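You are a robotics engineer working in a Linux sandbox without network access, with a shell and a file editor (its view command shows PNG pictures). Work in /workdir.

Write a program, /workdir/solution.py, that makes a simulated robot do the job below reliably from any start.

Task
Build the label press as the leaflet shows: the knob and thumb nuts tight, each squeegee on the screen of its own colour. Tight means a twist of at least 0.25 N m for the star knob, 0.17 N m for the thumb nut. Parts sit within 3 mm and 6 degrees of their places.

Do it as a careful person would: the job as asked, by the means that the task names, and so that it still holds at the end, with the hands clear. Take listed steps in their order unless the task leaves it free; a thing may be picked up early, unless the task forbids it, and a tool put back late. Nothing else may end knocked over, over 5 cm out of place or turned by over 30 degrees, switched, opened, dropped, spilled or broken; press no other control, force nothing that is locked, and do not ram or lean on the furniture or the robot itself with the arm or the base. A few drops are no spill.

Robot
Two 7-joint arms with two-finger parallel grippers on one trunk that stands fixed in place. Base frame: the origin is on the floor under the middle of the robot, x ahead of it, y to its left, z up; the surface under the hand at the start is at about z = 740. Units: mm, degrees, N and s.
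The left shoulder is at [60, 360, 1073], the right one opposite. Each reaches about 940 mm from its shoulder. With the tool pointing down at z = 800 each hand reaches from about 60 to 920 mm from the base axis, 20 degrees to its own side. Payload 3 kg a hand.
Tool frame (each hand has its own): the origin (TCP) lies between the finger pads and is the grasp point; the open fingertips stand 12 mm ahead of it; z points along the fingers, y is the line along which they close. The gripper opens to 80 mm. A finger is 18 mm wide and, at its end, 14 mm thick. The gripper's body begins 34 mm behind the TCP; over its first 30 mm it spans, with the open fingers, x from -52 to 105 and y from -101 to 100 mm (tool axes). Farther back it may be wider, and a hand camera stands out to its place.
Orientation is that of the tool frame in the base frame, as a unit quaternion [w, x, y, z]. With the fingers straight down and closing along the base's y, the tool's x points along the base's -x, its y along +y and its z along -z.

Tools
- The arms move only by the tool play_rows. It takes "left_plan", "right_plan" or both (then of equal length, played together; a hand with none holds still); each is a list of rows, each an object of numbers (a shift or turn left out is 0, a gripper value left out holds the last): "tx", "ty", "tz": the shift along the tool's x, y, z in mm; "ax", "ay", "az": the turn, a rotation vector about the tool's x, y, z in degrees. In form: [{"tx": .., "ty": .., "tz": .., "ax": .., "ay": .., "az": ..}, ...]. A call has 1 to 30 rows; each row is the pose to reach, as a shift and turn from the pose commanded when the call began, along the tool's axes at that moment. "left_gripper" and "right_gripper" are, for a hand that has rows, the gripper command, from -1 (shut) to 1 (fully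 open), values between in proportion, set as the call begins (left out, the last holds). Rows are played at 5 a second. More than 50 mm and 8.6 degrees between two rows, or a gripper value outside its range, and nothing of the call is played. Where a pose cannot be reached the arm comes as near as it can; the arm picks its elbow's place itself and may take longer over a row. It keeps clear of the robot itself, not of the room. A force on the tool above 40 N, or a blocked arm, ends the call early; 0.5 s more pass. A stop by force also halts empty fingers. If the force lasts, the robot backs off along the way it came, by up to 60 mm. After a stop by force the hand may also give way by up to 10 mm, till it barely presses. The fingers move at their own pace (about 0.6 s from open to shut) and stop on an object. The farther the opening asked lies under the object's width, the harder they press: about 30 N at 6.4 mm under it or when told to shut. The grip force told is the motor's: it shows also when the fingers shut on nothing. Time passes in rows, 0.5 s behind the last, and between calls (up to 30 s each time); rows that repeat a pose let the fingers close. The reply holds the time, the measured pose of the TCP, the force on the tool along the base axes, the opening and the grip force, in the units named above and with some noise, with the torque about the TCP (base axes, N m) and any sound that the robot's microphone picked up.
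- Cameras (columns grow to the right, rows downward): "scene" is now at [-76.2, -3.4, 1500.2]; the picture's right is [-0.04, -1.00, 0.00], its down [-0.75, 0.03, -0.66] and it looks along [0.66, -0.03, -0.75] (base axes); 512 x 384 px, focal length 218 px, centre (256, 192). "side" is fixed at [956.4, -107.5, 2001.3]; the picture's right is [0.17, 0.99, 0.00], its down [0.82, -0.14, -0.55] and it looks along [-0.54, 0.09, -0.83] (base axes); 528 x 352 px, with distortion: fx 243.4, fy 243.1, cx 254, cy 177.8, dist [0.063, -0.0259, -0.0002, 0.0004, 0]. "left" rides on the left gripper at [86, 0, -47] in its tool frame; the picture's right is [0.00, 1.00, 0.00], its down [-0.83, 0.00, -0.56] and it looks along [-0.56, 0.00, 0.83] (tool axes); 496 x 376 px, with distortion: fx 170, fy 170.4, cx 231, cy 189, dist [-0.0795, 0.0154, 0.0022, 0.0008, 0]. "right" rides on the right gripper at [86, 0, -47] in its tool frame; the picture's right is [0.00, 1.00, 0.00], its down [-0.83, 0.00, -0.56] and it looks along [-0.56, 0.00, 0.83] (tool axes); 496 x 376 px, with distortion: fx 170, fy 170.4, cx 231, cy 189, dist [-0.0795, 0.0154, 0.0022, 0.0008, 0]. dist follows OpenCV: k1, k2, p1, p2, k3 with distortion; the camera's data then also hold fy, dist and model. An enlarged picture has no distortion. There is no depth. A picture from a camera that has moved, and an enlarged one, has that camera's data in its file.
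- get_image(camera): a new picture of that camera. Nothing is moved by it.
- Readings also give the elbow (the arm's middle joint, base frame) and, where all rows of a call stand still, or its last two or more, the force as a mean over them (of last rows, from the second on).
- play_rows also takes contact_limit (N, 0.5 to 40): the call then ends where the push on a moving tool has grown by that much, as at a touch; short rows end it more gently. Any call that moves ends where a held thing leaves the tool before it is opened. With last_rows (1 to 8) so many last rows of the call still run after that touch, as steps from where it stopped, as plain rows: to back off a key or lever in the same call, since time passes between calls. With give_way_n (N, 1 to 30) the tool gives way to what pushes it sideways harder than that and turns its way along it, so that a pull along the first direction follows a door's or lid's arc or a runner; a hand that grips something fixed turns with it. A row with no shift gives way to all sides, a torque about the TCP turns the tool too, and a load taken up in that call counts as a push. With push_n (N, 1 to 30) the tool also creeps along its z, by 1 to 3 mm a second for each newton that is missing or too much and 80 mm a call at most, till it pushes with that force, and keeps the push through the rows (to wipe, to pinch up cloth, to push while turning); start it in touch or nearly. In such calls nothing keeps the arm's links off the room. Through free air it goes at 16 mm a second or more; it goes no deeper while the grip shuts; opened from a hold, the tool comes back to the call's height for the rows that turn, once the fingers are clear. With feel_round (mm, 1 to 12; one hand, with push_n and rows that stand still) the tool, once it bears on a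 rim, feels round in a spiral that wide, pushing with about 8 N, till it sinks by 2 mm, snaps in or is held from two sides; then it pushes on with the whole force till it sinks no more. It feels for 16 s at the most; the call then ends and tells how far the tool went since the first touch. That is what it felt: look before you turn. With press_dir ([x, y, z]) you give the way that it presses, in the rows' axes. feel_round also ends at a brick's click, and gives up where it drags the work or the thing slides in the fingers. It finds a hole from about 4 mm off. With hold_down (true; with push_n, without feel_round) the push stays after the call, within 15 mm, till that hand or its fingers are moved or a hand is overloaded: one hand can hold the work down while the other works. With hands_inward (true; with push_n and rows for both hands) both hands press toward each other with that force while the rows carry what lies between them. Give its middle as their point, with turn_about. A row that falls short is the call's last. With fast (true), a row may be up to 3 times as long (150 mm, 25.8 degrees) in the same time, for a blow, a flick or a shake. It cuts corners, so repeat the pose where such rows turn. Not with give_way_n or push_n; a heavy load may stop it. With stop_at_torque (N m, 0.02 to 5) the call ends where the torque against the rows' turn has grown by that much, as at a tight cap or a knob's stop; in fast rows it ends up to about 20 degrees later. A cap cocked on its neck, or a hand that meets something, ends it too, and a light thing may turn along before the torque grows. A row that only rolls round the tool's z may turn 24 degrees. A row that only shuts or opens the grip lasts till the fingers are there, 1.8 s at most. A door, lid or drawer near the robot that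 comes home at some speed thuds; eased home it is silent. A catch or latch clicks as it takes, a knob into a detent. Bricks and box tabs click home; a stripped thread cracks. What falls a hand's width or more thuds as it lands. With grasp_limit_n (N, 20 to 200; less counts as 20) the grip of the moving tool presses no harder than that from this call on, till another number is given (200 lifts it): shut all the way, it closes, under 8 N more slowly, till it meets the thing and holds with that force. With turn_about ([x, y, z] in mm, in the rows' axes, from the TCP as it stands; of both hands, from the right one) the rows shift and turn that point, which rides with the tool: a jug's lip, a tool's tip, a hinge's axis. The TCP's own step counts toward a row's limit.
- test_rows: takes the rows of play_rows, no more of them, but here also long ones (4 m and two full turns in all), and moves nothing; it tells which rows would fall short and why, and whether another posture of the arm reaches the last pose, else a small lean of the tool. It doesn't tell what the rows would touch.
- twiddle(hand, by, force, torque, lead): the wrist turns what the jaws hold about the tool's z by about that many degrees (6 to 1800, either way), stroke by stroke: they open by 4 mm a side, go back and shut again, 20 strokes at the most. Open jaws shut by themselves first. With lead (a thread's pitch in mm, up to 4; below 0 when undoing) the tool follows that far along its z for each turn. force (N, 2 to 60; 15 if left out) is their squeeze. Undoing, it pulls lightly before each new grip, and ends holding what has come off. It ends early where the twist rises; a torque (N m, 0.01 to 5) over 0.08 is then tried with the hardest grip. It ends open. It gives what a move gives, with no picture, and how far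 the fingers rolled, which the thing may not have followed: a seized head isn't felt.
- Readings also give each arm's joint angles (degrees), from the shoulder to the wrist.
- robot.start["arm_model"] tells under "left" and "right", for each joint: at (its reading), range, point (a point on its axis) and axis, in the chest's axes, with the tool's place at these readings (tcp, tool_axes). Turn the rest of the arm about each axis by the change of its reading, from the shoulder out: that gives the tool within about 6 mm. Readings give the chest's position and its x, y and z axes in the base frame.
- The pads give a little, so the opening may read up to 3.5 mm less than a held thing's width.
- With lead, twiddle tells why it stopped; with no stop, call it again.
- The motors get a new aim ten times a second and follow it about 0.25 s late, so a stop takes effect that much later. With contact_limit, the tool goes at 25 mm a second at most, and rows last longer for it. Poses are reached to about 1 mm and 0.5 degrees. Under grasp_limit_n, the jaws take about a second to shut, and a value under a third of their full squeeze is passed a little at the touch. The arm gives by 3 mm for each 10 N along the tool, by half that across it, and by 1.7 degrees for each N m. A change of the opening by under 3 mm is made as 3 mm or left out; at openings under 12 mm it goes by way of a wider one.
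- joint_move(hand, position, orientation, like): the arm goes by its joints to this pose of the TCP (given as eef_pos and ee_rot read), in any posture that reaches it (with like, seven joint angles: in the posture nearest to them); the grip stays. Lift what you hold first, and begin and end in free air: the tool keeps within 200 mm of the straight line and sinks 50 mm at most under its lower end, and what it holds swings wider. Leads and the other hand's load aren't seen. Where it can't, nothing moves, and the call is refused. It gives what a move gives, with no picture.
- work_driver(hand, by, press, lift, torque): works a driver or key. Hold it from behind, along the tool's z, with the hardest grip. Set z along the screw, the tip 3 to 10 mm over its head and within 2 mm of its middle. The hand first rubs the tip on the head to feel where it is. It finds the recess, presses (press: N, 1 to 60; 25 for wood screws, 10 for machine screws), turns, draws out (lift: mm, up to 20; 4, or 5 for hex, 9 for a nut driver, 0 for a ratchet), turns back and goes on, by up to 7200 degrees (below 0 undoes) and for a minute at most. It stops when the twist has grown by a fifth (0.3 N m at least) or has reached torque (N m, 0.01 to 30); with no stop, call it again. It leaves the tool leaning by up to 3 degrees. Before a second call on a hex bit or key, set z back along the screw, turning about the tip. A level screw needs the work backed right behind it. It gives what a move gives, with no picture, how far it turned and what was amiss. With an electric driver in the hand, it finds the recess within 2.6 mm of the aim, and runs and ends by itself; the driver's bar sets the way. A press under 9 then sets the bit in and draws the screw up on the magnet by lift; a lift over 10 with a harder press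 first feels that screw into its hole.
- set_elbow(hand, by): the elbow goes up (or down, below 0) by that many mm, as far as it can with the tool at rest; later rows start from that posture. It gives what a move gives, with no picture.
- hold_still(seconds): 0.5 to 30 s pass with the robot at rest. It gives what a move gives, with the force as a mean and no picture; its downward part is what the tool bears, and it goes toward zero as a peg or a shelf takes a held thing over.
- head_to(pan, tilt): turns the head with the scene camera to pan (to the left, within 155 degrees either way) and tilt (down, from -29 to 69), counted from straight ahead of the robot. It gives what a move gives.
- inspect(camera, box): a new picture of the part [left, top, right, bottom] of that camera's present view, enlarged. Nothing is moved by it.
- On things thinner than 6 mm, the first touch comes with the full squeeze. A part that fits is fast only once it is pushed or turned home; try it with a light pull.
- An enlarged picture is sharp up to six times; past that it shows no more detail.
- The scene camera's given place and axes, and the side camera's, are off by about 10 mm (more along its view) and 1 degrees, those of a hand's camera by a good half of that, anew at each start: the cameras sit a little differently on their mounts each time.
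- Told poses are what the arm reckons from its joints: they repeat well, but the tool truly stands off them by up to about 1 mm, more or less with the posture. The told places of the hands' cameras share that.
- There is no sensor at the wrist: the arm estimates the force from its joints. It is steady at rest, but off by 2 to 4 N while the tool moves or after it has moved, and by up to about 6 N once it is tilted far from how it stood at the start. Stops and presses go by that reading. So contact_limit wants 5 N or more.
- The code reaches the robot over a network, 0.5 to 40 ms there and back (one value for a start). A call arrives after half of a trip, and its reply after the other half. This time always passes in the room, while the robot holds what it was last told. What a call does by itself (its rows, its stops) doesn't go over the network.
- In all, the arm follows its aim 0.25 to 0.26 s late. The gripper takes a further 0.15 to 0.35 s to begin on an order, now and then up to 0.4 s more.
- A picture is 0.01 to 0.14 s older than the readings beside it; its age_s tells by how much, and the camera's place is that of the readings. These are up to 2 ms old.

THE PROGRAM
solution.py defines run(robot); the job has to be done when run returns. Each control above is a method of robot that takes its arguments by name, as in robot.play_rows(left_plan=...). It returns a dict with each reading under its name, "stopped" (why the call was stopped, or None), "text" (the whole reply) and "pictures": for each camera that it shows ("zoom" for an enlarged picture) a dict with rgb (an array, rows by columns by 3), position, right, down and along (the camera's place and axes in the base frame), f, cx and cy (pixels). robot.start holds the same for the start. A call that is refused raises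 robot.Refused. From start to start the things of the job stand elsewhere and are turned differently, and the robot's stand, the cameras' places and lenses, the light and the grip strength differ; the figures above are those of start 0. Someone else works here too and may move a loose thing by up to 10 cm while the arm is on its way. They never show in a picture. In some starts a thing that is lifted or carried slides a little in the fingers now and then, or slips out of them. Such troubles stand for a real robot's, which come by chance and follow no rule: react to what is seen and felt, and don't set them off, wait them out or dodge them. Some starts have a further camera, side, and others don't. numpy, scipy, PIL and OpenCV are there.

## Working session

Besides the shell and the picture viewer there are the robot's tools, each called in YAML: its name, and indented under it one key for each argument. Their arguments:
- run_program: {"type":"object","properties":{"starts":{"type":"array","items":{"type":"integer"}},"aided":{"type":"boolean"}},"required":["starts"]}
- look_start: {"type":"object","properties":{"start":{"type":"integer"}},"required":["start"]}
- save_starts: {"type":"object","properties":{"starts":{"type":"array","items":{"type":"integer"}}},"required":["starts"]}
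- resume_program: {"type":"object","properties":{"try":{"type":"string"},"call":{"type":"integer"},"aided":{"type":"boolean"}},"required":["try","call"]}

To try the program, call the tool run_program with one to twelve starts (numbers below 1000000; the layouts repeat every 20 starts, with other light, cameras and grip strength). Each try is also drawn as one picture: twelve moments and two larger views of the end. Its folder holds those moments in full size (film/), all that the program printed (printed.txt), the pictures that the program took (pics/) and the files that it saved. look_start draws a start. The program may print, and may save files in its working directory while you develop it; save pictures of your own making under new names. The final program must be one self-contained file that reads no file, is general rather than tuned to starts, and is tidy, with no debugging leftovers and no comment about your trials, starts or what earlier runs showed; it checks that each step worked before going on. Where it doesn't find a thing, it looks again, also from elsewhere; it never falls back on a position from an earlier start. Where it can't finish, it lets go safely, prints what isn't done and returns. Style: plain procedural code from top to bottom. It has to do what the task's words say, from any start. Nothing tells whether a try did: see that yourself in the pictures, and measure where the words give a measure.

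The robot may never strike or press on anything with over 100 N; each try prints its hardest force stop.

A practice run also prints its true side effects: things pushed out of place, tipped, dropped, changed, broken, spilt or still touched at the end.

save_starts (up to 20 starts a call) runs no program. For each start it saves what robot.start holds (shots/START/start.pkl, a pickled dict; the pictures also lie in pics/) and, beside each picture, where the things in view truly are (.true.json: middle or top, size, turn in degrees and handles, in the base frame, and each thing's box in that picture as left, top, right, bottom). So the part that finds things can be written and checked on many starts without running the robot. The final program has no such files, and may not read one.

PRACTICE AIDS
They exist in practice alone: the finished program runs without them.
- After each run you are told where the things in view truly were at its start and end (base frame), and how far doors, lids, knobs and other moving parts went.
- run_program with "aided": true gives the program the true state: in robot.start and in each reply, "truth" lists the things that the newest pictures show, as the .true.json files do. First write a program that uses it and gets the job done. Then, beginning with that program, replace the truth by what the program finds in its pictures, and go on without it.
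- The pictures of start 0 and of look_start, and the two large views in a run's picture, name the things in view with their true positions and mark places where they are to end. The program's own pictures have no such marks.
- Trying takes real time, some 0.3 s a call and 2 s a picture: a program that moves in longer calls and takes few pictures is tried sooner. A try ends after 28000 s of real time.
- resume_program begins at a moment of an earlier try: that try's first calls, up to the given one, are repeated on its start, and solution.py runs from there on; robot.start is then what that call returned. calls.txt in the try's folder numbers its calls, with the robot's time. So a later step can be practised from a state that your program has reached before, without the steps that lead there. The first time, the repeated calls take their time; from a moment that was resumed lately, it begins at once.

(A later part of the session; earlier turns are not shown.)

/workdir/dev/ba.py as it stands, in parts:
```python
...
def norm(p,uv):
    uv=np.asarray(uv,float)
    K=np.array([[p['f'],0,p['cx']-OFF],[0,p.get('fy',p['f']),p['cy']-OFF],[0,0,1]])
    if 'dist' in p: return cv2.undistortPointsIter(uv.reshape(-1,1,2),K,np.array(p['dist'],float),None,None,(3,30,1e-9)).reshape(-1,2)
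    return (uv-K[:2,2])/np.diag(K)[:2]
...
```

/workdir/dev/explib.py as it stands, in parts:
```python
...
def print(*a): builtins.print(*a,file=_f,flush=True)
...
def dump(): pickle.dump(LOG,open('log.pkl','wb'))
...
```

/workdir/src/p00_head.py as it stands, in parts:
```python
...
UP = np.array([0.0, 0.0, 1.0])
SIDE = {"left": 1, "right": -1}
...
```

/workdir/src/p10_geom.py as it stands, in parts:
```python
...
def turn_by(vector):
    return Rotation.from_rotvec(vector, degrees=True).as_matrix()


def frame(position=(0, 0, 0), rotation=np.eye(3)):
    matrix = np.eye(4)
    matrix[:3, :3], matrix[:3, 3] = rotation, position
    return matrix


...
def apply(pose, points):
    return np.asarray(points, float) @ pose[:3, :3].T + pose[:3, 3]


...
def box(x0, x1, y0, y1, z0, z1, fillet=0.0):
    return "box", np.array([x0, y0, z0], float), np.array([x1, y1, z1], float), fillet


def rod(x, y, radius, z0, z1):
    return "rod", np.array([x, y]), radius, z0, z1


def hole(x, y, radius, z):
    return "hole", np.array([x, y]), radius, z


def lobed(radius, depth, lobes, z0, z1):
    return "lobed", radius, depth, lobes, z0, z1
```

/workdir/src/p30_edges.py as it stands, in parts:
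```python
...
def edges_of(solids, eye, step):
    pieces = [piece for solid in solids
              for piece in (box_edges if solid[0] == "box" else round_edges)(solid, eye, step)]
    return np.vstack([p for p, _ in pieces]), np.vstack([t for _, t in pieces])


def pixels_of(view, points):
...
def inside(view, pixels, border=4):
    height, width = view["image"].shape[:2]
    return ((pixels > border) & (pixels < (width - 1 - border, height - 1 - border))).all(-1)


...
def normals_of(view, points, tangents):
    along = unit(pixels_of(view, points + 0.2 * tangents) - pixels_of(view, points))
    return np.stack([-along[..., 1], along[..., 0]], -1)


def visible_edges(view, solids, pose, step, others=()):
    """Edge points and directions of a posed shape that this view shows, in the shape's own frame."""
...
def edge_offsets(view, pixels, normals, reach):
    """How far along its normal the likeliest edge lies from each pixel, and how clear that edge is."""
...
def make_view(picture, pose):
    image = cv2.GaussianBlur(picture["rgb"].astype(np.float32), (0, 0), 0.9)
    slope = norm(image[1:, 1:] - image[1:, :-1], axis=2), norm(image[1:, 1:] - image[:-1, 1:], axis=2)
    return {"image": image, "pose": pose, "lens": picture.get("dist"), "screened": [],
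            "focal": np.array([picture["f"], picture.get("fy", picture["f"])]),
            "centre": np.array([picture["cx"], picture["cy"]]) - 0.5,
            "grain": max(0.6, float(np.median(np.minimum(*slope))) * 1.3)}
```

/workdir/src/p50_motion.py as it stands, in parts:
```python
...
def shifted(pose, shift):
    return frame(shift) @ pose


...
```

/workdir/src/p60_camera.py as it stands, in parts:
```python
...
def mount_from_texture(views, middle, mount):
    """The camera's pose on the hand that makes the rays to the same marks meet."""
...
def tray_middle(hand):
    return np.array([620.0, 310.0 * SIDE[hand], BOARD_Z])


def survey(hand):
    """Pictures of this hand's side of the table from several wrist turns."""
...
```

run_program:
  starts: [0,2,5,7,8,10,13,16]
  aided: true

```text
start 0: the program ran to its end; ended at 72 s after 55 calls; force stops 0; side effects: none; picture: runs/007_start0/film.png
truly, at the start (base frame, mm): press base middle [660.0, -7.0, 793.0], turned -72.0 degrees; label platen middle [737.0, -408.0, 771.0], turned -85.0 degrees; spacer tube middle [648.0, -425.0, 764.0], turned -85.0 degrees; brass ring middle [544.0, -213.0, 754.0], turned -85.0 degrees; white collar middle [550.0, -283.0, 753.0], turned -85.0 degrees; cross hub middle [677.0, -267.0, 764.0], turned -85.0 degrees; lock pin middle [568.0, -432.0, 774.0], turned -85.0 degrees; black label screen middle [693.0, 423.0, 762.0], turned -84.0 degrees; black label squeegee middle [674.0, 206.0, 769.0], turned 6.0 degrees; red label screen middle [706.0, 306.0, 762.0], turned -84.0 degrees; red label squeegee middle [753.0, 215.0, 769.0], turned 6.0 degrees; yellow label screen middle [528.0, 405.0, 762.0], turned -84.0 degrees; yellow label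 squeegee middle [515.0, 188.0, 769.0], turned 6.0 degrees; blue label screen middle [541.0, 288.0, 762.0], turned -84.0 degrees; blue label squeegee middle [594.0, 197.0, 769.0], turned 6.0 degrees; star knob middle [552.0, -358.0, 759.0], turned -85.0 degrees
truly, at the end (base frame, mm): press base middle [660.0, -7.0, 793.0], turned -72.0 degrees; label platen middle [737.0, -408.0, 771.0], turned -85.0 degrees; spacer tube middle [648.0, -425.0, 764.0], turned -85.0 degrees; brass ring middle [544.0, -213.0, 754.0], turned -85.0 degrees; white collar middle [550.0, -283.0, 753.0], turned -85.0 degrees; cross hub middle [677.0, -267.0, 764.0], turned -85.0 degrees; lock pin middle [568.0, -432.0, 774.0], turned -85.0 degrees; black label screen middle [693.0, 423.0, 762.0], turned -84.0 degrees; black label squeegee middle [674.0, 206.0, 769.0], turned 6.0 degrees; red label screen middle [706.0, 306.0, 762.0], turned -84.0 degrees; red label squeegee middle [753.0, 215.0, 769.0], turned 6.0 degrees; yellow label screen middle [528.0, 405.0, 762.0], turned -84.0 degrees; yellow label squeegee middle [515.0, 188.0, 769.0], turned 6.0 degrees; blue label screen middle [541.0, 288.0, 762.0], turned -84.0 degrees; blue label squeegee middle [594.0, 197.0, 769.0], turned 6.0 degrees; star knob middle [552.0, -358.0, 759.0], turned -85.0 degrees

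start 2: the program ran to its end; ended at 75 s after 55 calls; force stops 0; side effects: none; picture: runs/007_start2/film.png
truly, at the start (base frame, mm): press base middle [657.0, -10.0, 793.0], turned -99.0 degrees; label platen middle [715.0, -402.0, 771.0], turned -95.0 degrees; spacer tube middle [625.0, -404.0, 764.0], turned -95.0 degrees; brass ring middle [559.0, -178.0, 754.0], turned -95.0 degrees; white collar middle [553.0, -247.0, 753.0], turned -95.0 degrees; cross hub middle [681.0, -254.0, 764.0], turned -95.0 degrees; lock pin middle [545.0, -397.0, 774.0], turned -95.0 degrees; black label screen middle [696.0, 451.0, 762.0], turned -83.0 degrees; black label squeegee middle [678.0, 233.0, 769.0], turned 7.0 degrees; red label screen middle [710.0, 334.0, 762.0], turned -83.0 degrees; red label squeegee middle [758.0, 243.0, 769.0], turned 7.0 degrees; yellow label screen middle [531.0, 431.0, 762.0], turned -83.0 degrees; yellow label squeegee middle [520.0, 215.0, 769.0], turned 7.0 degrees; blue label screen middle [545.0, 314.0, 762.0], turned -83.0 degrees; blue label squeegee middle [599.0, 224.0, 769.0], turned 7.0 degrees; star knob middle [541.0, -322.0, 759.0], turned -95.0 degrees
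truly, at the end (base frame, mm): press base middle [657.0, -10.0, 793.0], turned -99.0 degrees; label platen middle [715.0, -402.0, 771.0], turned -95.0 degrees; spacer tube middle [625.0, -404.0, 764.0], turned -95.0 degrees; brass ring middle [559.0, -178.0, 754.0], turned -95.0 degrees; white collar middle [553.0, -247.0, 753.0], turned -95.0 degrees; cross hub middle [681.0, -254.0, 764.0], turned -95.0 degrees; lock pin middle [545.0, -397.0, 774.0], turned -95.0 degrees; black label screen middle [696.0, 451.0, 762.0], turned -83.0 degrees; black label squeegee middle [678.0, 233.0, 769.0], turned 7.0 degrees; red label screen middle [710.0, 334.0, 762.0], turned -83.0 degrees; red label squeegee middle [758.0, 243.0, 769.0], turned 7.0 degrees; yellow label screen middle [531.0, 431.0, 762.0], turned -83.0 degrees; yellow label squeegee middle [520.0, 215.0, 769.0], turned 7.0 degrees; blue label screen middle [545.0, 314.0, 762.0], turned -83.0 degrees; blue label squeegee middle [599.0, 224.0, 769.0], turned 7.0 degrees; star knob middle [541.0, -322.0, 759.0], turned -95.0 degrees

start 5: the program ran to its end; ended at 75 s after 55 calls; force stops 0; side effects: none; picture: runs/007_start5/film.png
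truly, at the start (base frame, mm): press base middle [586.0, -14.0, 793.0], turned -70.0 degrees; label platen middle [728.0, -453.0, 771.0], turned -93.0 degrees; spacer tube middle [638.0, -458.0, 764.0], turned -93.0 degrees; brass ring middle [564.0, -234.0, 754.0], turned -93.0 degrees; white collar middle [561.0, -304.0, 753.0], turned -93.0 degrees; cross hub middle [689.0, -306.0, 764.0], turned -93.0 degrees; lock pin middle [558.0, -454.0, 774.0], turned -93.0 degrees; black label screen middle [711.0, 427.0, 762.0], turned -89.0 degrees; black label squeegee middle [673.0, 212.0, 769.0], turned 1.0 degrees; red label screen middle [714.0, 309.0, 762.0], turned -89.0 degrees; red label squeegee middle [753.0, 214.0, 769.0], turned 1.0 degrees; yellow label screen middle [545.0, 424.0, 762.0], turned -89.0 degrees; yellow label squeegee middle [513.0, 209.0, 769.0], turned 1.0 degrees; blue label screen middle [548.0, 306.0, 762.0], turned -89.0 degrees; blue label squeegee middle [593.0, 211.0, 769.0], turned 1.0 degrees; star knob middle [552.0, -379.0, 759.0], turned -93.0 degrees
truly, at the end (base frame, mm): press base middle [586.0, -14.0, 793.0], turned -70.0 degrees; label platen middle [728.0, -453.0, 771.0], turned -93.0 degrees; spacer tube middle [638.0, -458.0, 764.0], turned -93.0 degrees; brass ring middle [564.0, -234.0, 754.0], turned -93.0 degrees; white collar middle [561.0, -304.0, 753.0], turned -93.0 degrees; cross hub middle [689.0, -306.0, 764.0], turned -93.0 degrees; lock pin middle [558.0, -454.0, 774.0], turned -93.0 degrees; black label screen middle [711.0, 427.0, 762.0], turned -89.0 degrees; black label squeegee middle [673.0, 212.0, 769.0], turned 1.0 degrees; red label screen middle [714.0, 309.0, 762.0], turned -89.0 degrees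; red label squeegee middle [753.0, 214.0, 769.0], turned 1.0 degrees; yellow label screen middle [545.0, 424.0, 762.0], turned -89.0 degrees; yellow label squeegee middle [513.0, 209.0, 769.0], turned 1.0 degrees; blue label screen middle [548.0, 306.0, 762.0], turned -89.0 degrees; blue label squeegee middle [593.0, 211.0, 769.0], turned 1.0 degrees; star knob middle [552.0, -379.0, 759.0], turned -93.0 degrees

start 7: the program ran to its end; ended at 75 s after 55 calls; force stops 0; side effects: none; picture: runs/007_start7/film.png
truly, at the start (base frame, mm): press base middle [663.0, 3.0, 793.0], turned -74.0 degrees; label platen middle [737.0, -408.0, 771.0], turned -88.0 degrees; spacer tube middle [648.0, -422.0, 764.0], turned -88.0 degrees; brass ring middle [554.0, -205.0, 754.0], turned -88.0 degrees; white collar middle [557.0, -275.0, 753.0], turned -88.0 degrees; cross hub middle [685.0, -265.0, 764.0], turned -88.0 degrees; lock pin middle [568.0, -425.0, 774.0], turned -88.0 degrees; black label screen middle [704.0, 429.0, 762.0], turned -92.0 degrees; black label squeegee middle [651.0, 217.0, 769.0], turned -2.0 degrees; red label screen middle [699.0, 311.0, 762.0], turned -92.0 degrees; red label squeegee middle [731.0, 213.0, 769.0], turned -2.0 degrees; yellow label screen middle [538.0, 436.0, 762.0], turned -92.0 degrees; yellow label squeegee middle [492.0, 223.0, 769.0], turned -2.0 degrees; blue label screen middle [533.0, 318.0, 762.0], turned -92.0 degrees; blue label squeegee middle [572.0, 220.0, 769.0], turned -2.0 degrees; star knob middle [555.0, -350.0, 759.0], turned -88.0 degrees
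truly, at the end (base frame, mm): press base middle [663.0, 3.0, 793.0], turned -74.0 degrees; label platen middle [737.0, -408.0, 771.0], turned -88.0 degrees; spacer tube middle [648.0, -422.0, 764.0], turned -88.0 degrees; brass ring middle [554.0, -205.0, 754.0], turned -88.0 degrees; white collar middle [557.0, -275.0, 753.0], turned -88.0 degrees; cross hub middle [685.0, -265.0, 764.0], turned -88.0 degrees; lock pin middle [568.0, -425.0, 774.0], turned -88.0 degrees; black label screen middle [704.0, 429.0, 762.0], turned -92.0 degrees; black label squeegee middle [651.0, 217.0, 769.0], turned -2.0 degrees; red label screen middle [699.0, 311.0, 762.0], turned -92.0 degrees; red label squeegee middle [731.0, 213.0, 769.0], turned -2.0 degrees; yellow label screen middle [538.0, 436.0, 762.0], turned -92.0 degrees; yellow label squeegee middle [492.0, 223.0, 769.0], turned -2.0 degrees; blue label screen middle [533.0, 318.0, 762.0], turned -92.0 degrees; blue label squeegee middle [572.0, 220.0, 769.0], turned -2.0 degrees; star knob middle [555.0, -350.0, 759.0], turned -88.0 degrees

start 8: the program ran to its end; ended at 74 s after 55 calls; force stops 0; side effects: none; picture: runs/007_start8/film.png
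truly, at the start (base frame, mm): press base middle [657.0, -36.0, 793.0], turned -115.0 degrees; label platen middle [740.0, -426.0, 771.0], turned -89.0 degrees; spacer tube middle [650.0, -438.0, 764.0], turned -89.0 degrees; brass ring middle [560.0, -221.0, 754.0], turned -89.0 degrees; white collar middle [562.0, -290.0, 753.0], turned -89.0 degrees; cross hub middle [690.0, -282.0, 764.0], turned -89.0 degrees; lock pin middle [570.0, -440.0, 774.0], turned -89.0 degrees; black label screen middle [686.0, 419.0, 762.0], turned -85.0 degrees; black label squeegee middle [662.0, 202.0, 769.0], turned 5.0 degrees; red label screen middle [697.0, 302.0, 762.0], turned -85.0 degrees; red label squeegee middle [742.0, 209.0, 769.0], turned 5.0 degrees; yellow label screen middle [521.0, 404.0, 762.0], turned -85.0 degrees; yellow label squeegee middle [503.0, 188.0, 769.0], turned 5.0 degrees; blue label screen middle [531.0, 287.0, 762.0], turned -85.0 degrees; blue label squeegee middle [583.0, 195.0, 769.0], turned 5.0 degrees; star knob middle [559.0, -366.0, 759.0], turned -89.0 degrees
truly, at the end (base frame, mm): press base middle [657.0, -36.0, 793.0], turned -115.0 degrees; label platen middle [740.0, -426.0, 771.0], turned -89.0 degrees; spacer tube middle [650.0, -438.0, 764.0], turned -89.0 degrees; brass ring middle [560.0, -221.0, 754.0], turned -89.0 degrees; white collar middle [562.0, -290.0, 753.0], turned -89.0 degrees; cross hub middle [690.0, -282.0, 764.0], turned -89.0 degrees; lock pin middle [570.0, -440.0, 774.0], turned -89.0 degrees; black label screen middle [686.0, 419.0, 762.0], turned -85.0 degrees; black label squeegee middle [662.0, 202.0, 769.0], turned 5.0 degrees; red label screen middle [697.0, 302.0, 762.0], turned -85.0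 degrees; red label squeegee middle [742.0, 209.0, 769.0], turned 5.0 degrees; yellow label screen middle [521.0, 404.0, 762.0], turned -85.0 degrees; yellow label squeegee middle [503.0, 188.0, 769.0], turned 5.0 degrees; blue label screen middle [531.0, 287.0, 762.0], turned -85.0 degrees; blue label squeegee middle [583.0, 195.0, 769.0], turned 5.0 degrees; star knob middle [559.0, -366.0, 759.0], turned -89.0 degrees

start 10: the program ran to its end; ended at 76 s after 55 calls; force stops 0; side effects: none; picture: runs/007_start10/film.png
truly, at the start (base frame, mm): press base middle [583.0, 9.0, 793.0], turned -84.0 degrees; label platen middle [716.0, -443.0, 771.0], turned -96.0 degrees; spacer tube middle [625.0, -443.0, 764.0], turned -96.0 degrees; brass ring middle [564.0, -216.0, 754.0], turned -96.0 degrees; white collar middle [556.0, -285.0, 753.0], turned -96.0 degrees; cross hub middle [684.0, -294.0, 764.0], turned -96.0 degrees; lock pin middle [546.0, -435.0, 774.0], turned -96.0 degrees; black label screen middle [682.0, 420.0, 762.0], turned -87.0 degrees; black label squeegee middle [652.0, 204.0, 769.0], turned 3.0 degrees; red label screen middle [689.0, 302.0, 762.0], turned -87.0 degrees; red label squeegee middle [732.0, 209.0, 769.0], turned 3.0 degrees; yellow label screen middle [516.0, 410.0, 762.0], turned -87.0 degrees; yellow label squeegee middle [492.0, 194.0, 769.0], turned 3.0 degrees; blue label screen middle [524.0, 292.0, 762.0], turned -87.0 degrees; blue label squeegee middle [572.0, 199.0, 769.0], turned 3.0 degrees; star knob middle [544.0, -359.0, 759.0], turned -96.0 degrees
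truly, at the end (base frame, mm): press base middle [583.0, 9.0, 793.0], turned -84.0 degrees; label platen middle [716.0, -443.0, 771.0], turned -96.0 degrees; spacer tube middle [625.0, -443.0, 764.0], turned -96.0 degrees; brass ring middle [564.0, -216.0, 754.0], turned -96.0 degrees; white collar middle [556.0, -285.0, 753.0], turned -96.0 degrees; cross hub middle [684.0, -294.0, 764.0], turned -96.0 degrees; lock pin middle [546.0, -435.0, 774.0], turned -96.0 degrees; black label screen middle [682.0, 420.0, 762.0], turned -87.0 degrees; black label squeegee middle [652.0, 204.0, 769.0], turned 3.0 degrees; red label screen middle [689.0, 302.0, 762.0], turned -87.0 degrees; red label squeegee middle [732.0, 209.0, 769.0], turned 3.0 degrees; yellow label screen middle [516.0, 410.0, 762.0], turned -87.0 degrees; yellow label squeegee middle [492.0, 194.0, 769.0], turned 3.0 degrees; blue label screen middle [524.0, 292.0, 762.0], turned -87.0 degrees; blue label squeegee middle [572.0, 199.0, 769.0], turned 3.0 degrees; star knob middle [544.0, -359.0, 759.0], turned -96.0 degrees

start 13: the program ran to its end; ended at 75 s after 55 calls; force stops 0; side effects: none; picture: runs/007_start13/film.png
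truly, at the start (base frame, mm): press base middle [643.0, 2.0, 793.0], turned -59.0 degrees; label platen middle [741.0, -433.0, 771.0], turned -88.0 degrees; spacer tube middle [652.0, -446.0, 764.0], turned -88.0 degrees; brass ring middle [559.0, -229.0, 754.0], turned -88.0 degrees; white collar middle [561.0, -299.0, 753.0], turned -88.0 degrees; cross hub middle [689.0, -290.0, 764.0], turned -88.0 degrees; lock pin middle [572.0, -449.0, 774.0], turned -88.0 degrees; black label screen middle [695.0, 432.0, 762.0], turned -86.0 degrees; black label squeegee middle [666.0, 215.0, 769.0], turned 4.0 degrees; red label screen middle [703.0, 314.0, 762.0], turned -86.0 degrees; red label squeegee middle [746.0, 221.0, 769.0], turned 4.0 degrees; yellow label screen middle [529.0, 421.0, 762.0], turned -86.0 degrees; yellow label squeegee middle [506.0, 205.0, 769.0], turned 4.0 degrees; blue label screen middle [537.0, 303.0, 762.0], turned -86.0 degrees; blue label squeegee middle [586.0, 210.0, 769.0], turned 4.0 degrees; star knob middle [559.0, -374.0, 759.0], turned -88.0 degrees
truly, at the end (base frame, mm): press base middle [643.0, 2.0, 793.0], turned -59.0 degrees; label platen middle [741.0, -433.0, 771.0], turned -88.0 degrees; spacer tube middle [652.0, -446.0, 764.0], turned -88.0 degrees; brass ring middle [559.0, -229.0, 754.0], turned -88.0 degrees; white collar middle [561.0, -299.0, 753.0], turned -88.0 degrees; cross hub middle [689.0, -290.0, 764.0], turned -88.0 degrees; lock pin middle [572.0, -449.0, 774.0], turned -88.0 degrees; black label screen middle [695.0, 432.0, 762.0], turned -86.0 degrees; black label squeegee middle [666.0, 215.0, 769.0], turned 4.0 degrees; red label screen middle [703.0, 314.0, 762.0], turned -86.0 degrees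; red label squeegee middle [746.0, 221.0, 769.0], turned 4.0 degrees; yellow label screen middle [529.0, 421.0, 762.0], turned -86.0 degrees; yellow label squeegee middle [506.0, 205.0, 769.0], turned 4.0 degrees; blue label screen middle [537.0, 303.0, 762.0], turned -86.0 degrees; blue label squeegee middle [586.0, 210.0, 769.0], turned 4.0 degrees; star knob middle [559.0, -374.0, 759.0], turned -88.0 degrees

start 16: the program ran to its end; ended at 74 s after 55 calls; force stops 0; side effects: none; picture: runs/007_start16/film.png
truly, at the start (base frame, mm): press base middle [652.0, -45.0, 793.0], turned -67.0 degrees; label platen middle [728.0, -442.0, 771.0], turned -93.0 degrees; spacer tube middle [638.0, -447.0, 764.0], turned -93.0 degrees; brass ring middle [565.0, -223.0, 754.0], turned -93.0 degrees; white collar middle [561.0, -293.0, 753.0], turned -93.0 degrees; cross hub middle [689.0, -295.0, 764.0], turned -93.0 degrees; lock pin middle [558.0, -443.0, 774.0], turned -93.0 degrees; black label screen middle [681.0, 438.0, 762.0], turned -82.0 degrees; black label squeegee middle [669.0, 220.0, 769.0], turned 8.0 degrees; red label screen middle [697.0, 321.0, 762.0], turned -82.0 degrees; red label squeegee middle [748.0, 231.0, 769.0], turned 8.0 degrees; yellow label screen middle [516.0, 414.0, 762.0], turned -82.0 degrees; yellow label squeegee middle [510.0, 197.0, 769.0], turned 8.0 degrees; blue label screen middle [533.0, 297.0, 762.0], turned -82.0 degrees; blue label squeegee middle [589.0, 208.0, 769.0], turned 8.0 degrees; star knob middle [552.0, -367.0, 759.0], turned -93.0 degrees
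truly, at the end (base frame, mm): press base middle [652.0, -45.0, 793.0], turned -67.0 degrees; label platen middle [728.0, -442.0, 771.0], turned -93.0 degrees; spacer tube middle [638.0, -447.0, 764.0], turned -93.0 degrees; brass ring middle [565.0, -223.0, 754.0], turned -93.0 degrees; white collar middle [561.0, -293.0, 753.0], turned -93.0 degrees; cross hub middle [689.0, -295.0, 764.0], turned -93.0 degrees; lock pin middle [558.0, -443.0, 774.0], turned -93.0 degrees; black label screen middle [681.0, 438.0, 762.0], turned -82.0 degrees; black label squeegee middle [669.0, 220.0, 769.0], turned 8.0 degrees; red label screen middle [697.0, 321.0, 762.0], turned -82.0 degrees; red label squeegee middle [748.0, 231.0, 769.0], turned 8.0 degrees; yellow label screen middle [516.0, 414.0, 762.0], turned -82.0 degrees; yellow label squeegee middle [510.0, 197.0, 769.0], turned 8.0 degrees; blue label screen middle [533.0, 297.0, 762.0], turned -82.0 degrees; blue label squeegee middle [589.0, 208.0, 769.0], turned 8.0 degrees; star knob middle [552.0, -367.0, 759.0], turned -93.0 degrees
```

```bash
cd /workdir
cat > dev/off.py <<'E'
import sys,pickle,glob,time
for f in sorted(glob.glob('/workdir/src/p[0-8]*.py')): exec(compile(open(f).read(),f,'exec'))
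from PIL import Image
np.set_printoptions(suppress=True,linewidth=170)
STARTS=(0,2,5,7,8,10,13,16)
def load(s):
    d=pickle.load(open(f'/workdir/runs/007_start{s}/survey.pkl','rb'))
    for h in SIDE:
        for v in d[h]:
            n=make_view(v['pic'],v['pose']);n['screened']=v['screened'];v.update(n);v['rgb']=v['pic']['rgb']
    d['T']={t['name']:t for t in d['truth']}
    return d
def draw(view,solids,pose,step=1.5,others=(),k=2,im=None,col=(0,255,0)):
    if im is None: im=cv2.resize(view.get('rgb',view['image'].astype(np.uint8)),None,fx=k,fy=k,interpolation=cv2.INTER_CUBIC)
    P,T=visible_edges(view,solids,pose,step,others)
    for u in pixels_of(view,apply(pose,P)): cv2.circle(im,tuple(int(a) for a in ((u+0.5)*k-0.5)*16),12,col,-1,cv2.LINE_AA,4)
    return im
def sheet(ims,cols,out='/workdir/dev/m.png',s=1):
    h=max(i.shape[0] for i in ims);w=max(i.shape[1] for i in ims)
    M=np.zeros((h*((len(ims)+cols-1)//cols),w*cols,3),np.uint8)
    for k,i in enumerate(ims): M[k//cols*h:k//cols*h+i.shape[0],k%cols*w:k%cols*w+i.shape[1]]=i
    Image.fromarray(cv2.resize(M,None,fx=s,fy=s,interpolation=cv2.INTER_AREA)).save(out)
E
cd dev; cat > t1.py <<'E'
from off import *
ims=[];M={}
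for s in STARTS:
    d=load(s)
    for h in SIDE:
        t=time.time();m,n=mount_from_texture(d[h][:6],tray_middle(h),d['mount'][h]);e=inv(d['mount'][h])@m;M[s,h]=m
        print(s,h,n,m[:3,3].round(2),Rotation.from_matrix(e[:3,:3]).as_rotvec(degrees=True).round(2),round(time.time()-t,1),[round(v['grain'],1) for v in d[h][:1]+d[h][6:7]])
    if s in(2,7,10,13): ims+=[d['right'][0]['rgb'],d['left'][0]['rgb'],d['left'][6]['rgb'],d['leaflet']['rgb']]
pickle.dump(M,open('mounts.pkl','wb'))
sheet(ims,4,s=0.82)
E
python3 t1.py
```

```text
0 left 1835 [ 82.52  -7.47 -33.12] [-0.41  0.74 -0.3 ] 0.9 [1.5, 1.1]
0 right 983 [ 81.1   -2.81 -45.8 ] [-0.2   0.68 -0.97] 0.8 [1.6, 1.2]
2 left 1918 [ 82.05   5.09 -41.79] [-0.55 -0.58  0.48] 0.7 [1.0, 0.6]
2 right 1103 [ 83.44  -3.62 -56.26] [ 0.04  0.25 -0.72] 0.7 [1.0, 0.6]
5 left 1456 [ 83.55  -5.1  -52.67] [ 0.13 -0.03  0.69] 0.7 [1.2, 0.8]
5 right 1637 [ 84.07   5.92 -44.12] [-0.55  0.1   0.28] 0.9 [1.5, 0.8]
7 left 1506 [ 92.59  -5.1  -57.21] [-0.42  0.17  0.05] 0.7 [1.1, 0.7]
7 right 976 [ 85.74  -0.4  -46.08] [-0.49  0.35 -0.11] 0.6 [1.0, 0.6]
8 left 1978 [ 78.99   1.76 -40.39] [-0.07 -0.23 -0.31] 0.8 [1.0, 0.6]
8 right 1016 [ 81.44   0.5  -53.9 ] [-0.42 -0.14  0.26] 0.7 [1.0, 0.6]
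10 left 1718 [ 94.87   2.63 -51.38] [-0.25  0.49 -0.08] 0.7 [1.0, 0.6]
10 right 1371 [ 82.95  -4.11 -54.81] [-0.3   0.34  0.35] 0.7 [1.2, 0.6]
13 left 1705 [ 81.68   4.21 -40.71] [-0.22 -0.11  0.69] 0.6 [0.9, 0.6]
13 right 1051 [ 86.93  -3.1  -46.33] [-0.2  -0.38  0.32] 0.6 [1.0, 0.6]
16 left 1656 [ 86.45   0.15 -55.11] [0.31 0.06 0.71] 0.7 [1.2, 0.8]
16 right 1200 [ 84.28  -3.89 -52.89] [ 0.05  0.27 -0.32] 0.7 [1.2, 0.6]
```

View /workdir/dev/m.png

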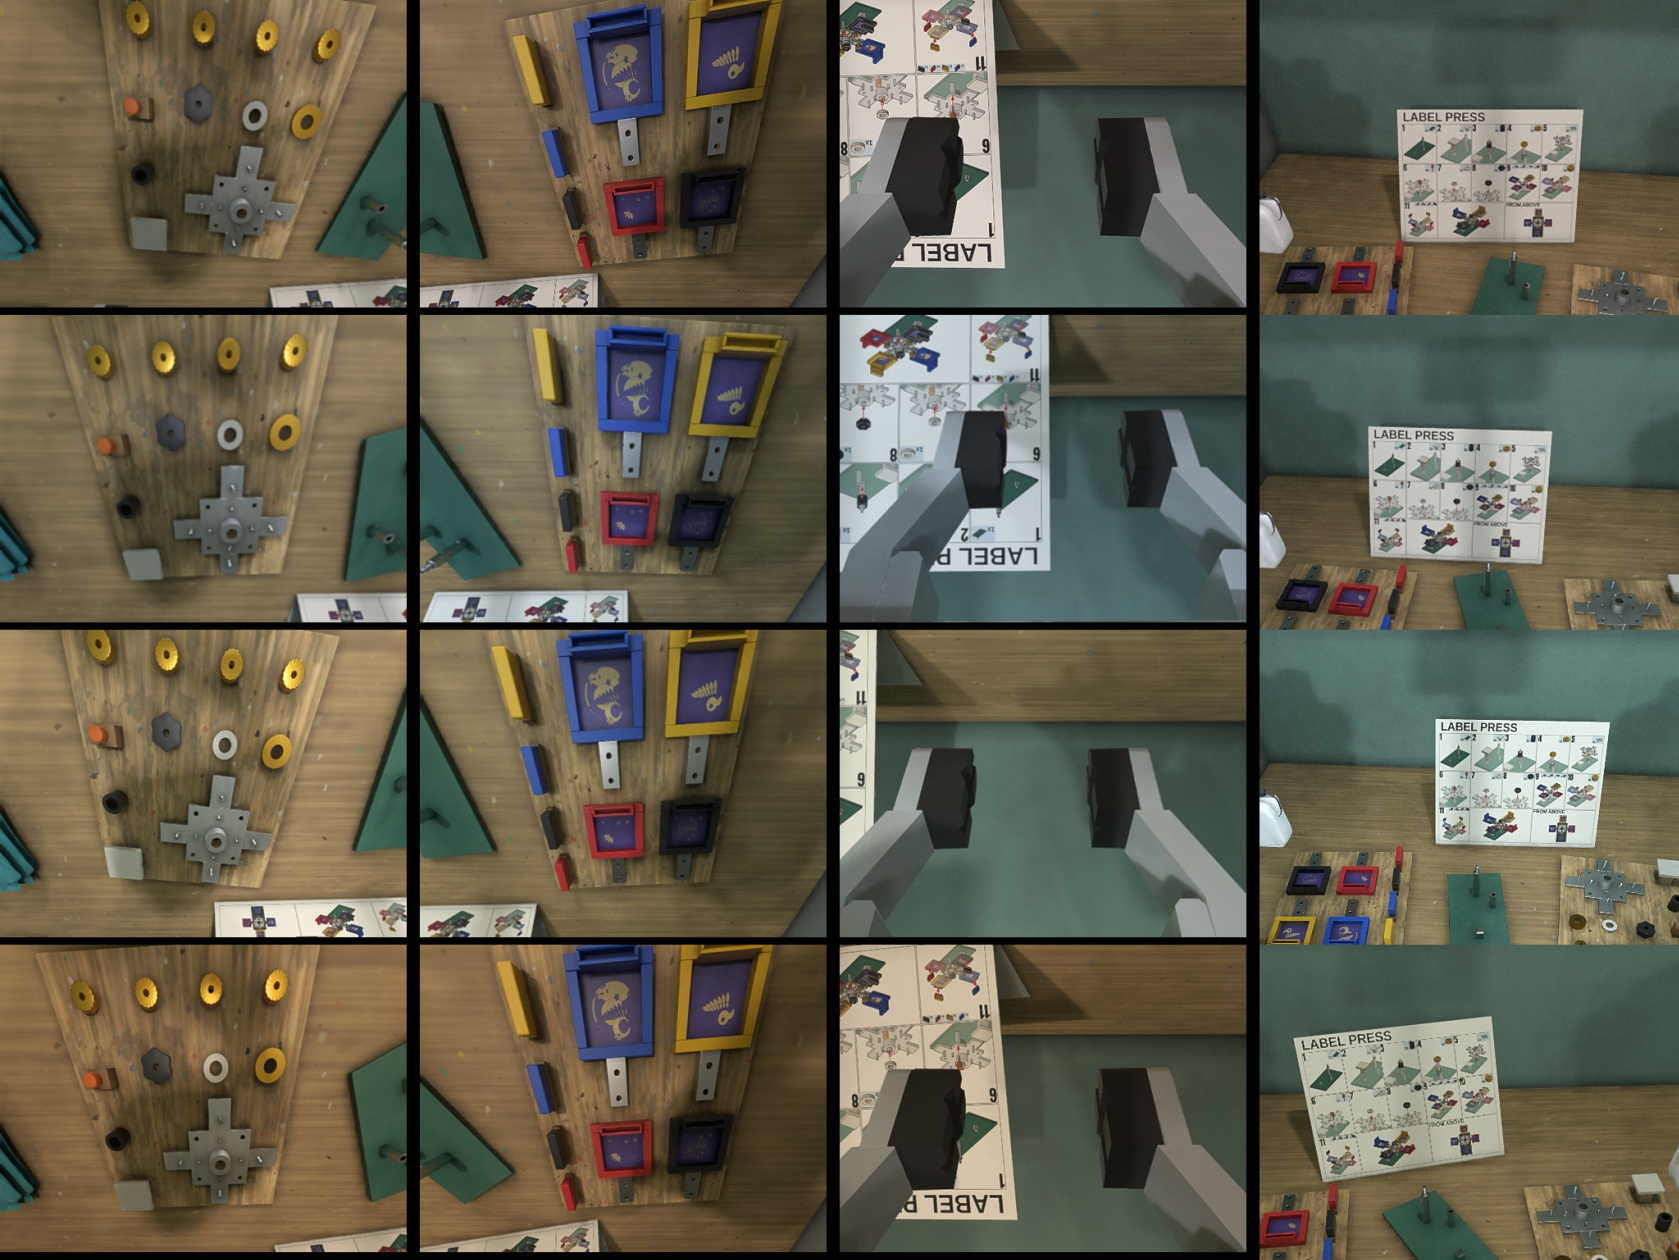

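```bash
cd /workdir; cat > src/p20_parts.py <<'E'


# ---------------------------------------------------------------- the parts
# Each part's frame has its origin in the middle of its underside, z up.

QUARTERS = ((1, 0), (0, 1), (-1, 0), (0, -1))
POST = (0.0, 54.0)
COLOURS = ("yellow", "blue", "black", "red")
ARM_YAW = {"black": 0.0, "red": 90.0, "yellow": 180.0, "blue": 270.0}

SOLIDS = {
    "base": [box(-65, 65, -125, 125, 0, 10, 1.0), rod(*POST, 8, 10, 86.5), rod(*POST, 4, 88, 105.3),
             rod(36, 18, 7.9, 10, 48.8), hole(36, 18, 3.9, 48.8), box(-8, 8, -78, -62, 10, 29)],
    "platen": [box(-12.7, 12.7, -12.7, 12.7, 0, 34), box(-28, 28, -28, 28, 34, 44, 3.0)],
    "spacer": [rod(0, 0, 14, 0, 30), hole(0, 0, 8.55, 30)],
    "ring": [rod(0, 0, 19, 0, 10), hole(0, 0, 8.55, 10)],
    "collar": [rod(0, 0, 16, 0, 8), hole(0, 0, 8.55, 8)],
    "hub": [box(-48, 48, -48, 48, 0, 7.8), rod(0, 0, 17, 7.8, 30), hole(0, 0, 8.55, 30),
            box(48, 92, -16, 16, 0, 7.8), box(-92, -48, -16, 16, 0, 7.8),
            box(-16, 16, 48, 92, 0, 7.8), box(-16, 16, -92, -48, 0, 7.8)]
           + [solid for x, y in QUARTERS for solid in (rod(34 * x, 34 * y, 3, 7.8, 19.7), rod(64 * x, 64 * y, 3, 7.8, 27.5),
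                                                       hole(36 * (x + y), 36 * (x - y), 3.75, 7.9))],
    "pin": [rod(0, 0, 3, 0, 26), rod(0, 0, 8, 26, 45.5)],
    "knob": [lobed(19.5, 2.9, 6, 0, 19.7), hole(0, 0, 4.3, 19.7)],
    "nut": [rod(0, 0, 11.8, 0, 16), hole(0, 0, 3.3, 16)],
    "screen": [box(-45, 45, 4, 16, 0, 14), box(-45, 45, -72, -60, 0, 14), box(-45, -33, -60, 4, 0, 14),
               box(33, 45, -60, 4, 0, 14), box(-33, 33, -60, 4, 0, 0.6), box(-11.8, 11.8, 16, 72, 0, 10),
               hole(0, 32, 3.8, 10), hole(0, 62, 3.8, 10), box(-29, 29, -72, -69, 14, 27), box(-29, 29, -63, -60, 14, 27),
               box(-29, -26, -69, -63, 14, 27), box(26, 29, -69, -63, 14, 27)],
    "squeegee": [box(-25, 25, -2, 2, 0, 12), box(-27, 27, -7, 7, 12, 38, 2.2)],
}
HOLDERS = {"pin": [box(-15, 15, -15, 15, -2, 26)], "squeegee": [box(-29, 29, -6, 6, -1, 12)]}
HEIGHT = {"base": 106, "platen": 44, "spacer": 30, "ring": 10, "collar": 8, "hub": 30, "pin": 46, "knob": 20,
          "nut": 16, "screen": 27, "squeegee": 38}
RADIUS = {"base": 142, "platen": 40, "spacer": 14, "ring": 19, "collar": 16, "hub": 94, "pin": 8, "knob": 20,
          "nut": 12, "screen": 85, "squeegee": 28}
# The turn after which a part looks the same again; round parts have none.
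PERIOD = {"base": 360, "platen": 90, "hub": 90, "knob": 60, "screen": 360, "squeegee": 180}


def kind_of(name):
    return name.split()[-1]


def pad_solids(opening):
    return [box(-8.75, 8.75, *sorted((side * (opening / 2 + low), side * (opening / 2 + high))), -5.7, 11.9)
            for side in (-1, 1) for low, high in ((0, 7.6), (7.6, 13.6))]


def hand_solids(opening):
    fingers = [box(-9.5, 9.5, *sorted((side * (opening / 2 + low), side * (opening / 2 + high))), far, near)
               for side in (-1, 1) for low, high, near, far in ((0, 14, 12, -6), (5, 19, -6, -14), (7, 26, -14, -34))]
    return fingers + [box(-20, 20, -101, 101, -130, -34), box(-53, -20, -22, 22, -90, -45), rod(0, 0, 48, -230, -100)]
E
cat > src/p40_fit.py <<'E'


def edge_maps(view, slack):
    """For eight directions: how clear an edge of that direction lies within slack pixels."""
    if ("maps", slack) not in view:
        dx, dy = (cv2.Sobel(view["image"], -1, *order, scale=0.125) for order in ((1, 0), (0, 1)))
        slopes = [norm(dx * np.cos(a) + dy * np.sin(a), axis=2).astype(np.float32) for a in np.arange(8) * np.pi / 8]
        disc = cv2.getStructuringElement(cv2.MORPH_ELLIPSE, (2 * slack + 1,) * 2)
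        clear = [np.maximum(slopes[k] - slopes[(k + 4) % 8], 0) for k in range(8)]
        maps = [cv2.GaussianBlur(cv2.dilate(c / (c + 3 * view["grain"]), disc), (0, 0), 0.5 + slack / 2) for c in clear]
        view["maps", slack] = np.stack(maps)
    return view["maps", slack]


def scale_of(view, position):
    """Pixels per mm there."""
    return view["focal"][0] / max(20.0, apply(inv(view["pose"]), position)[2])


def grid(reach, step):
    counts = np.broadcast_to(np.ceil(np.asarray(reach, float) / step), 3)
    return np.array(list(itertools.product(*(np.arange(-n, n + 1) * step for n in counts))))


def best_match(view, solids, poses, shifts, step, others=()):
    """Tries every pose with every shift; gives the best score of the shape's edges and its pose."""
    best = 0.0, poses[0]
    maps = edge_maps(view, int(round(0.5 * step * scale_of(view, poses[0][:3, 3]))))
    size = norm(np.ptp(edges_of(solids, 1e4 * UP, 10.0)[0], axis=0))
    for pose in poses:
        points, tangents = visible_edges(view, solids, pose, size / 28, others)
        if len(points) < 12:
            continue
        points = apply(pose, points)
        normals = normals_of(view, points, tangents @ pose[:3, :3].T)
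        bins = np.round(np.arctan2(normals[:, 1], normals[:, 0]) * 8 / np.pi).astype(int) % 8
        pixels = pixels_of(view, points + shifts[:, None])
        shown = inside(view, pixels, 0)
        column, row = np.moveaxis(np.round(pixels * shown[..., None]).astype(int), -1, 0)
        scores = np.where(shown, maps[bins, row, column], 0.2).mean(1)
        if scores.max() > best[0]:
            best = scores.max(), shifted(pose, shifts[scores.argmax()])
    return best


def refine(views, solids, pose, spread, others=(), axes=None, reach=2.0):
    """Fits the shape's edges to the pictures; gives the pose and the share of edges that were met.

    spread is how far the pose may be off: three shifts and three turns, along and about the axes given.
    """
    axes = pose if axes is None else axes
    local, change, spread = inv(axes) @ pose, np.zeros(6), np.asarray(spread, float)

    def posed(values):
        return axes @ frame(values[:3], turn_by(values[3:])) @ local

    for span in reach * np.array([1, 0.8, 0.55, 0.4, 0.25, 0.2]):
        pose, slopes, offsets, weights, limits = posed(change), [], [], [], []
        for view in views:
            scale = scale_of(view, pose[:3, 3])
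            points, tangents = visible_edges(view, solids, pose, max(0.7, 4 / scale), others)
            if len(points) < 5:
                continue
            pixels = pixels_of(view, apply(pose, points))
            normals = normals_of(view, apply(pose, points), tangents @ pose[:3, :3].T)
            offset, clear = edge_offsets(view, pixels, normals, max(2.5, span * scale))
            moved = [pixels_of(view, apply(posed(change + 0.01 * d), points)) - pixels for d in np.eye(6)]
            slopes.append(100 * (np.array(moved) * normals).sum(2).T)
            offsets.append(offset)
            weights.append(clear)
            limits.append(np.full(len(offset), max(0.7, 0.35 * span * scale)))
        if sum(map(len, offsets)) < 12:
            return pose, 0.0
        slopes, offsets, weights, limits = map(np.concatenate, (slopes, offsets, weights, limits))
        update = np.zeros(6)
        for _ in range(6):
            weighted = slopes.T * weights / (1 + ((offsets - slopes @ update) / limits) ** 2) / (2.5 * limits) ** 2
            update = np.linalg.solve(weighted @ slopes + np.diag(spread ** -2), weighted @ offsets - change / spread ** 2)
        change += update
    met = np.abs(offsets - slopes @ update) < 1.5 * limits
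    return posed(change), float(np.mean(met * np.minimum(2 * weights, 1)))
E
cd dev; cat > t2.py <<'E'
from off import *
M=pickle.load(open('mounts.pkl','rb'));ims=[];R=[]
for s in STARTS:
    d=load(s)
    for h in SIDE:
        o=[]
        for v in d[h][6:8]:
            v['pose']=M[s,h];v['screened']=[];S=pad_solids(v['w'])
            sc,p=best_match(v,S,[frame()],grid(3,0.5),0.5)
            p,sup=refine([v],S,p,[3,3,3,.01,.01,.01],reach=1.0);o+=[p[:3,3].round(2),round(sup,2),v['w']];R.append(p[:3,3])
            if s in(2,7): ims.append(draw(v,S,p,0.6))
        print(s,h,*o)
R=np.array(R).reshape(-1,2,2,3);print(R.mean(0).round(2),R.std(0).round(2))
sheet([i[130:600,200:800] for i in ims],4,s=0.7)
E
python3 t2.py
```

```text
0 left [ 2.77 -0.19 -0.82] 0.35 30.4 [-1.95 -0.89 -0.62] 0.39 0.0
0 right [ 1.93 -0.57 -1.21] 0.45 29.4 [ 0.42  0.06 -0.16] 0.39 0.0
2 left [1.47 0.23 0.37] 0.41 30.4 [-3.04  0.02  2.86] 0.24 0.0
2 right [ 2.04 -0.33 -1.2 ] 0.48 29.8 [-3.19  0.18  2.09] 0.37 0.0
5 left [ 1.86 -0.03 -0.67] 0.45 30.1 [-1.24 -0.34  1.08] 0.37 0.0
5 right [ 1.56 -0.35 -0.6 ] 0.45 30.1 [0.73 0.17 0.08] 0.45 0.0
7 left [ 2.26 -0.36 -1.37] 0.46 30.4 [ 1.5  -1.01 -0.83] 0.42 0.0
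7 right [ 2.31 -0.15 -0.63] 0.44 30.4 [-0.74 -0.7   0.91] 0.24 0.0
8 left [ 1.53 -0.16 -1.11] 0.4 29.9 [-3.2  -0.56  1.49] 0.29 0.0
8 right [ 1.88  0.21 -1.65] 0.44 29.6 [-2.91 -0.14  1.39] 0.33 0.0
10 left [1.39 0.05 0.56] 0.43 29.7 [-0.5  -0.65  1.68] 0.44 0.0
10 right [ 2.11 -0.09 -2.32] 0.43 30.2 [ 0.88  0.67 -1.34] 0.41 0.0
13 left [1.35 0.37 0.47] 0.41 29.8 [-4.42 -0.06  3.61] 0.24 0.0
13 right [ 2.07  0.08 -1.72] 0.39 30.4 [ 1.22 -0.43 -0.99] 0.35 0.0
16 left [ 2.61  0.09 -1.08] 0.43 30.3 [-3.31 -0.16  2.3 ] 0.37 0.0
16 right [ 1.17 -0.37 -1.01] 0.42 29.6 [-0.74 -0.91  0.25] 0.42 0.0
[[[ 1.9   0.   -0.46]
  [-2.02 -0.46  1.45]]

 [[ 1.88 -0.2  -1.29]
  [-0.54 -0.14  0.28]]] [[[0.54 0.22 0.74]
  [1.77 0.36 1.46]]

 [[0.34 0.24 0.55]
  [1.6  0.48 1.08]]]
```

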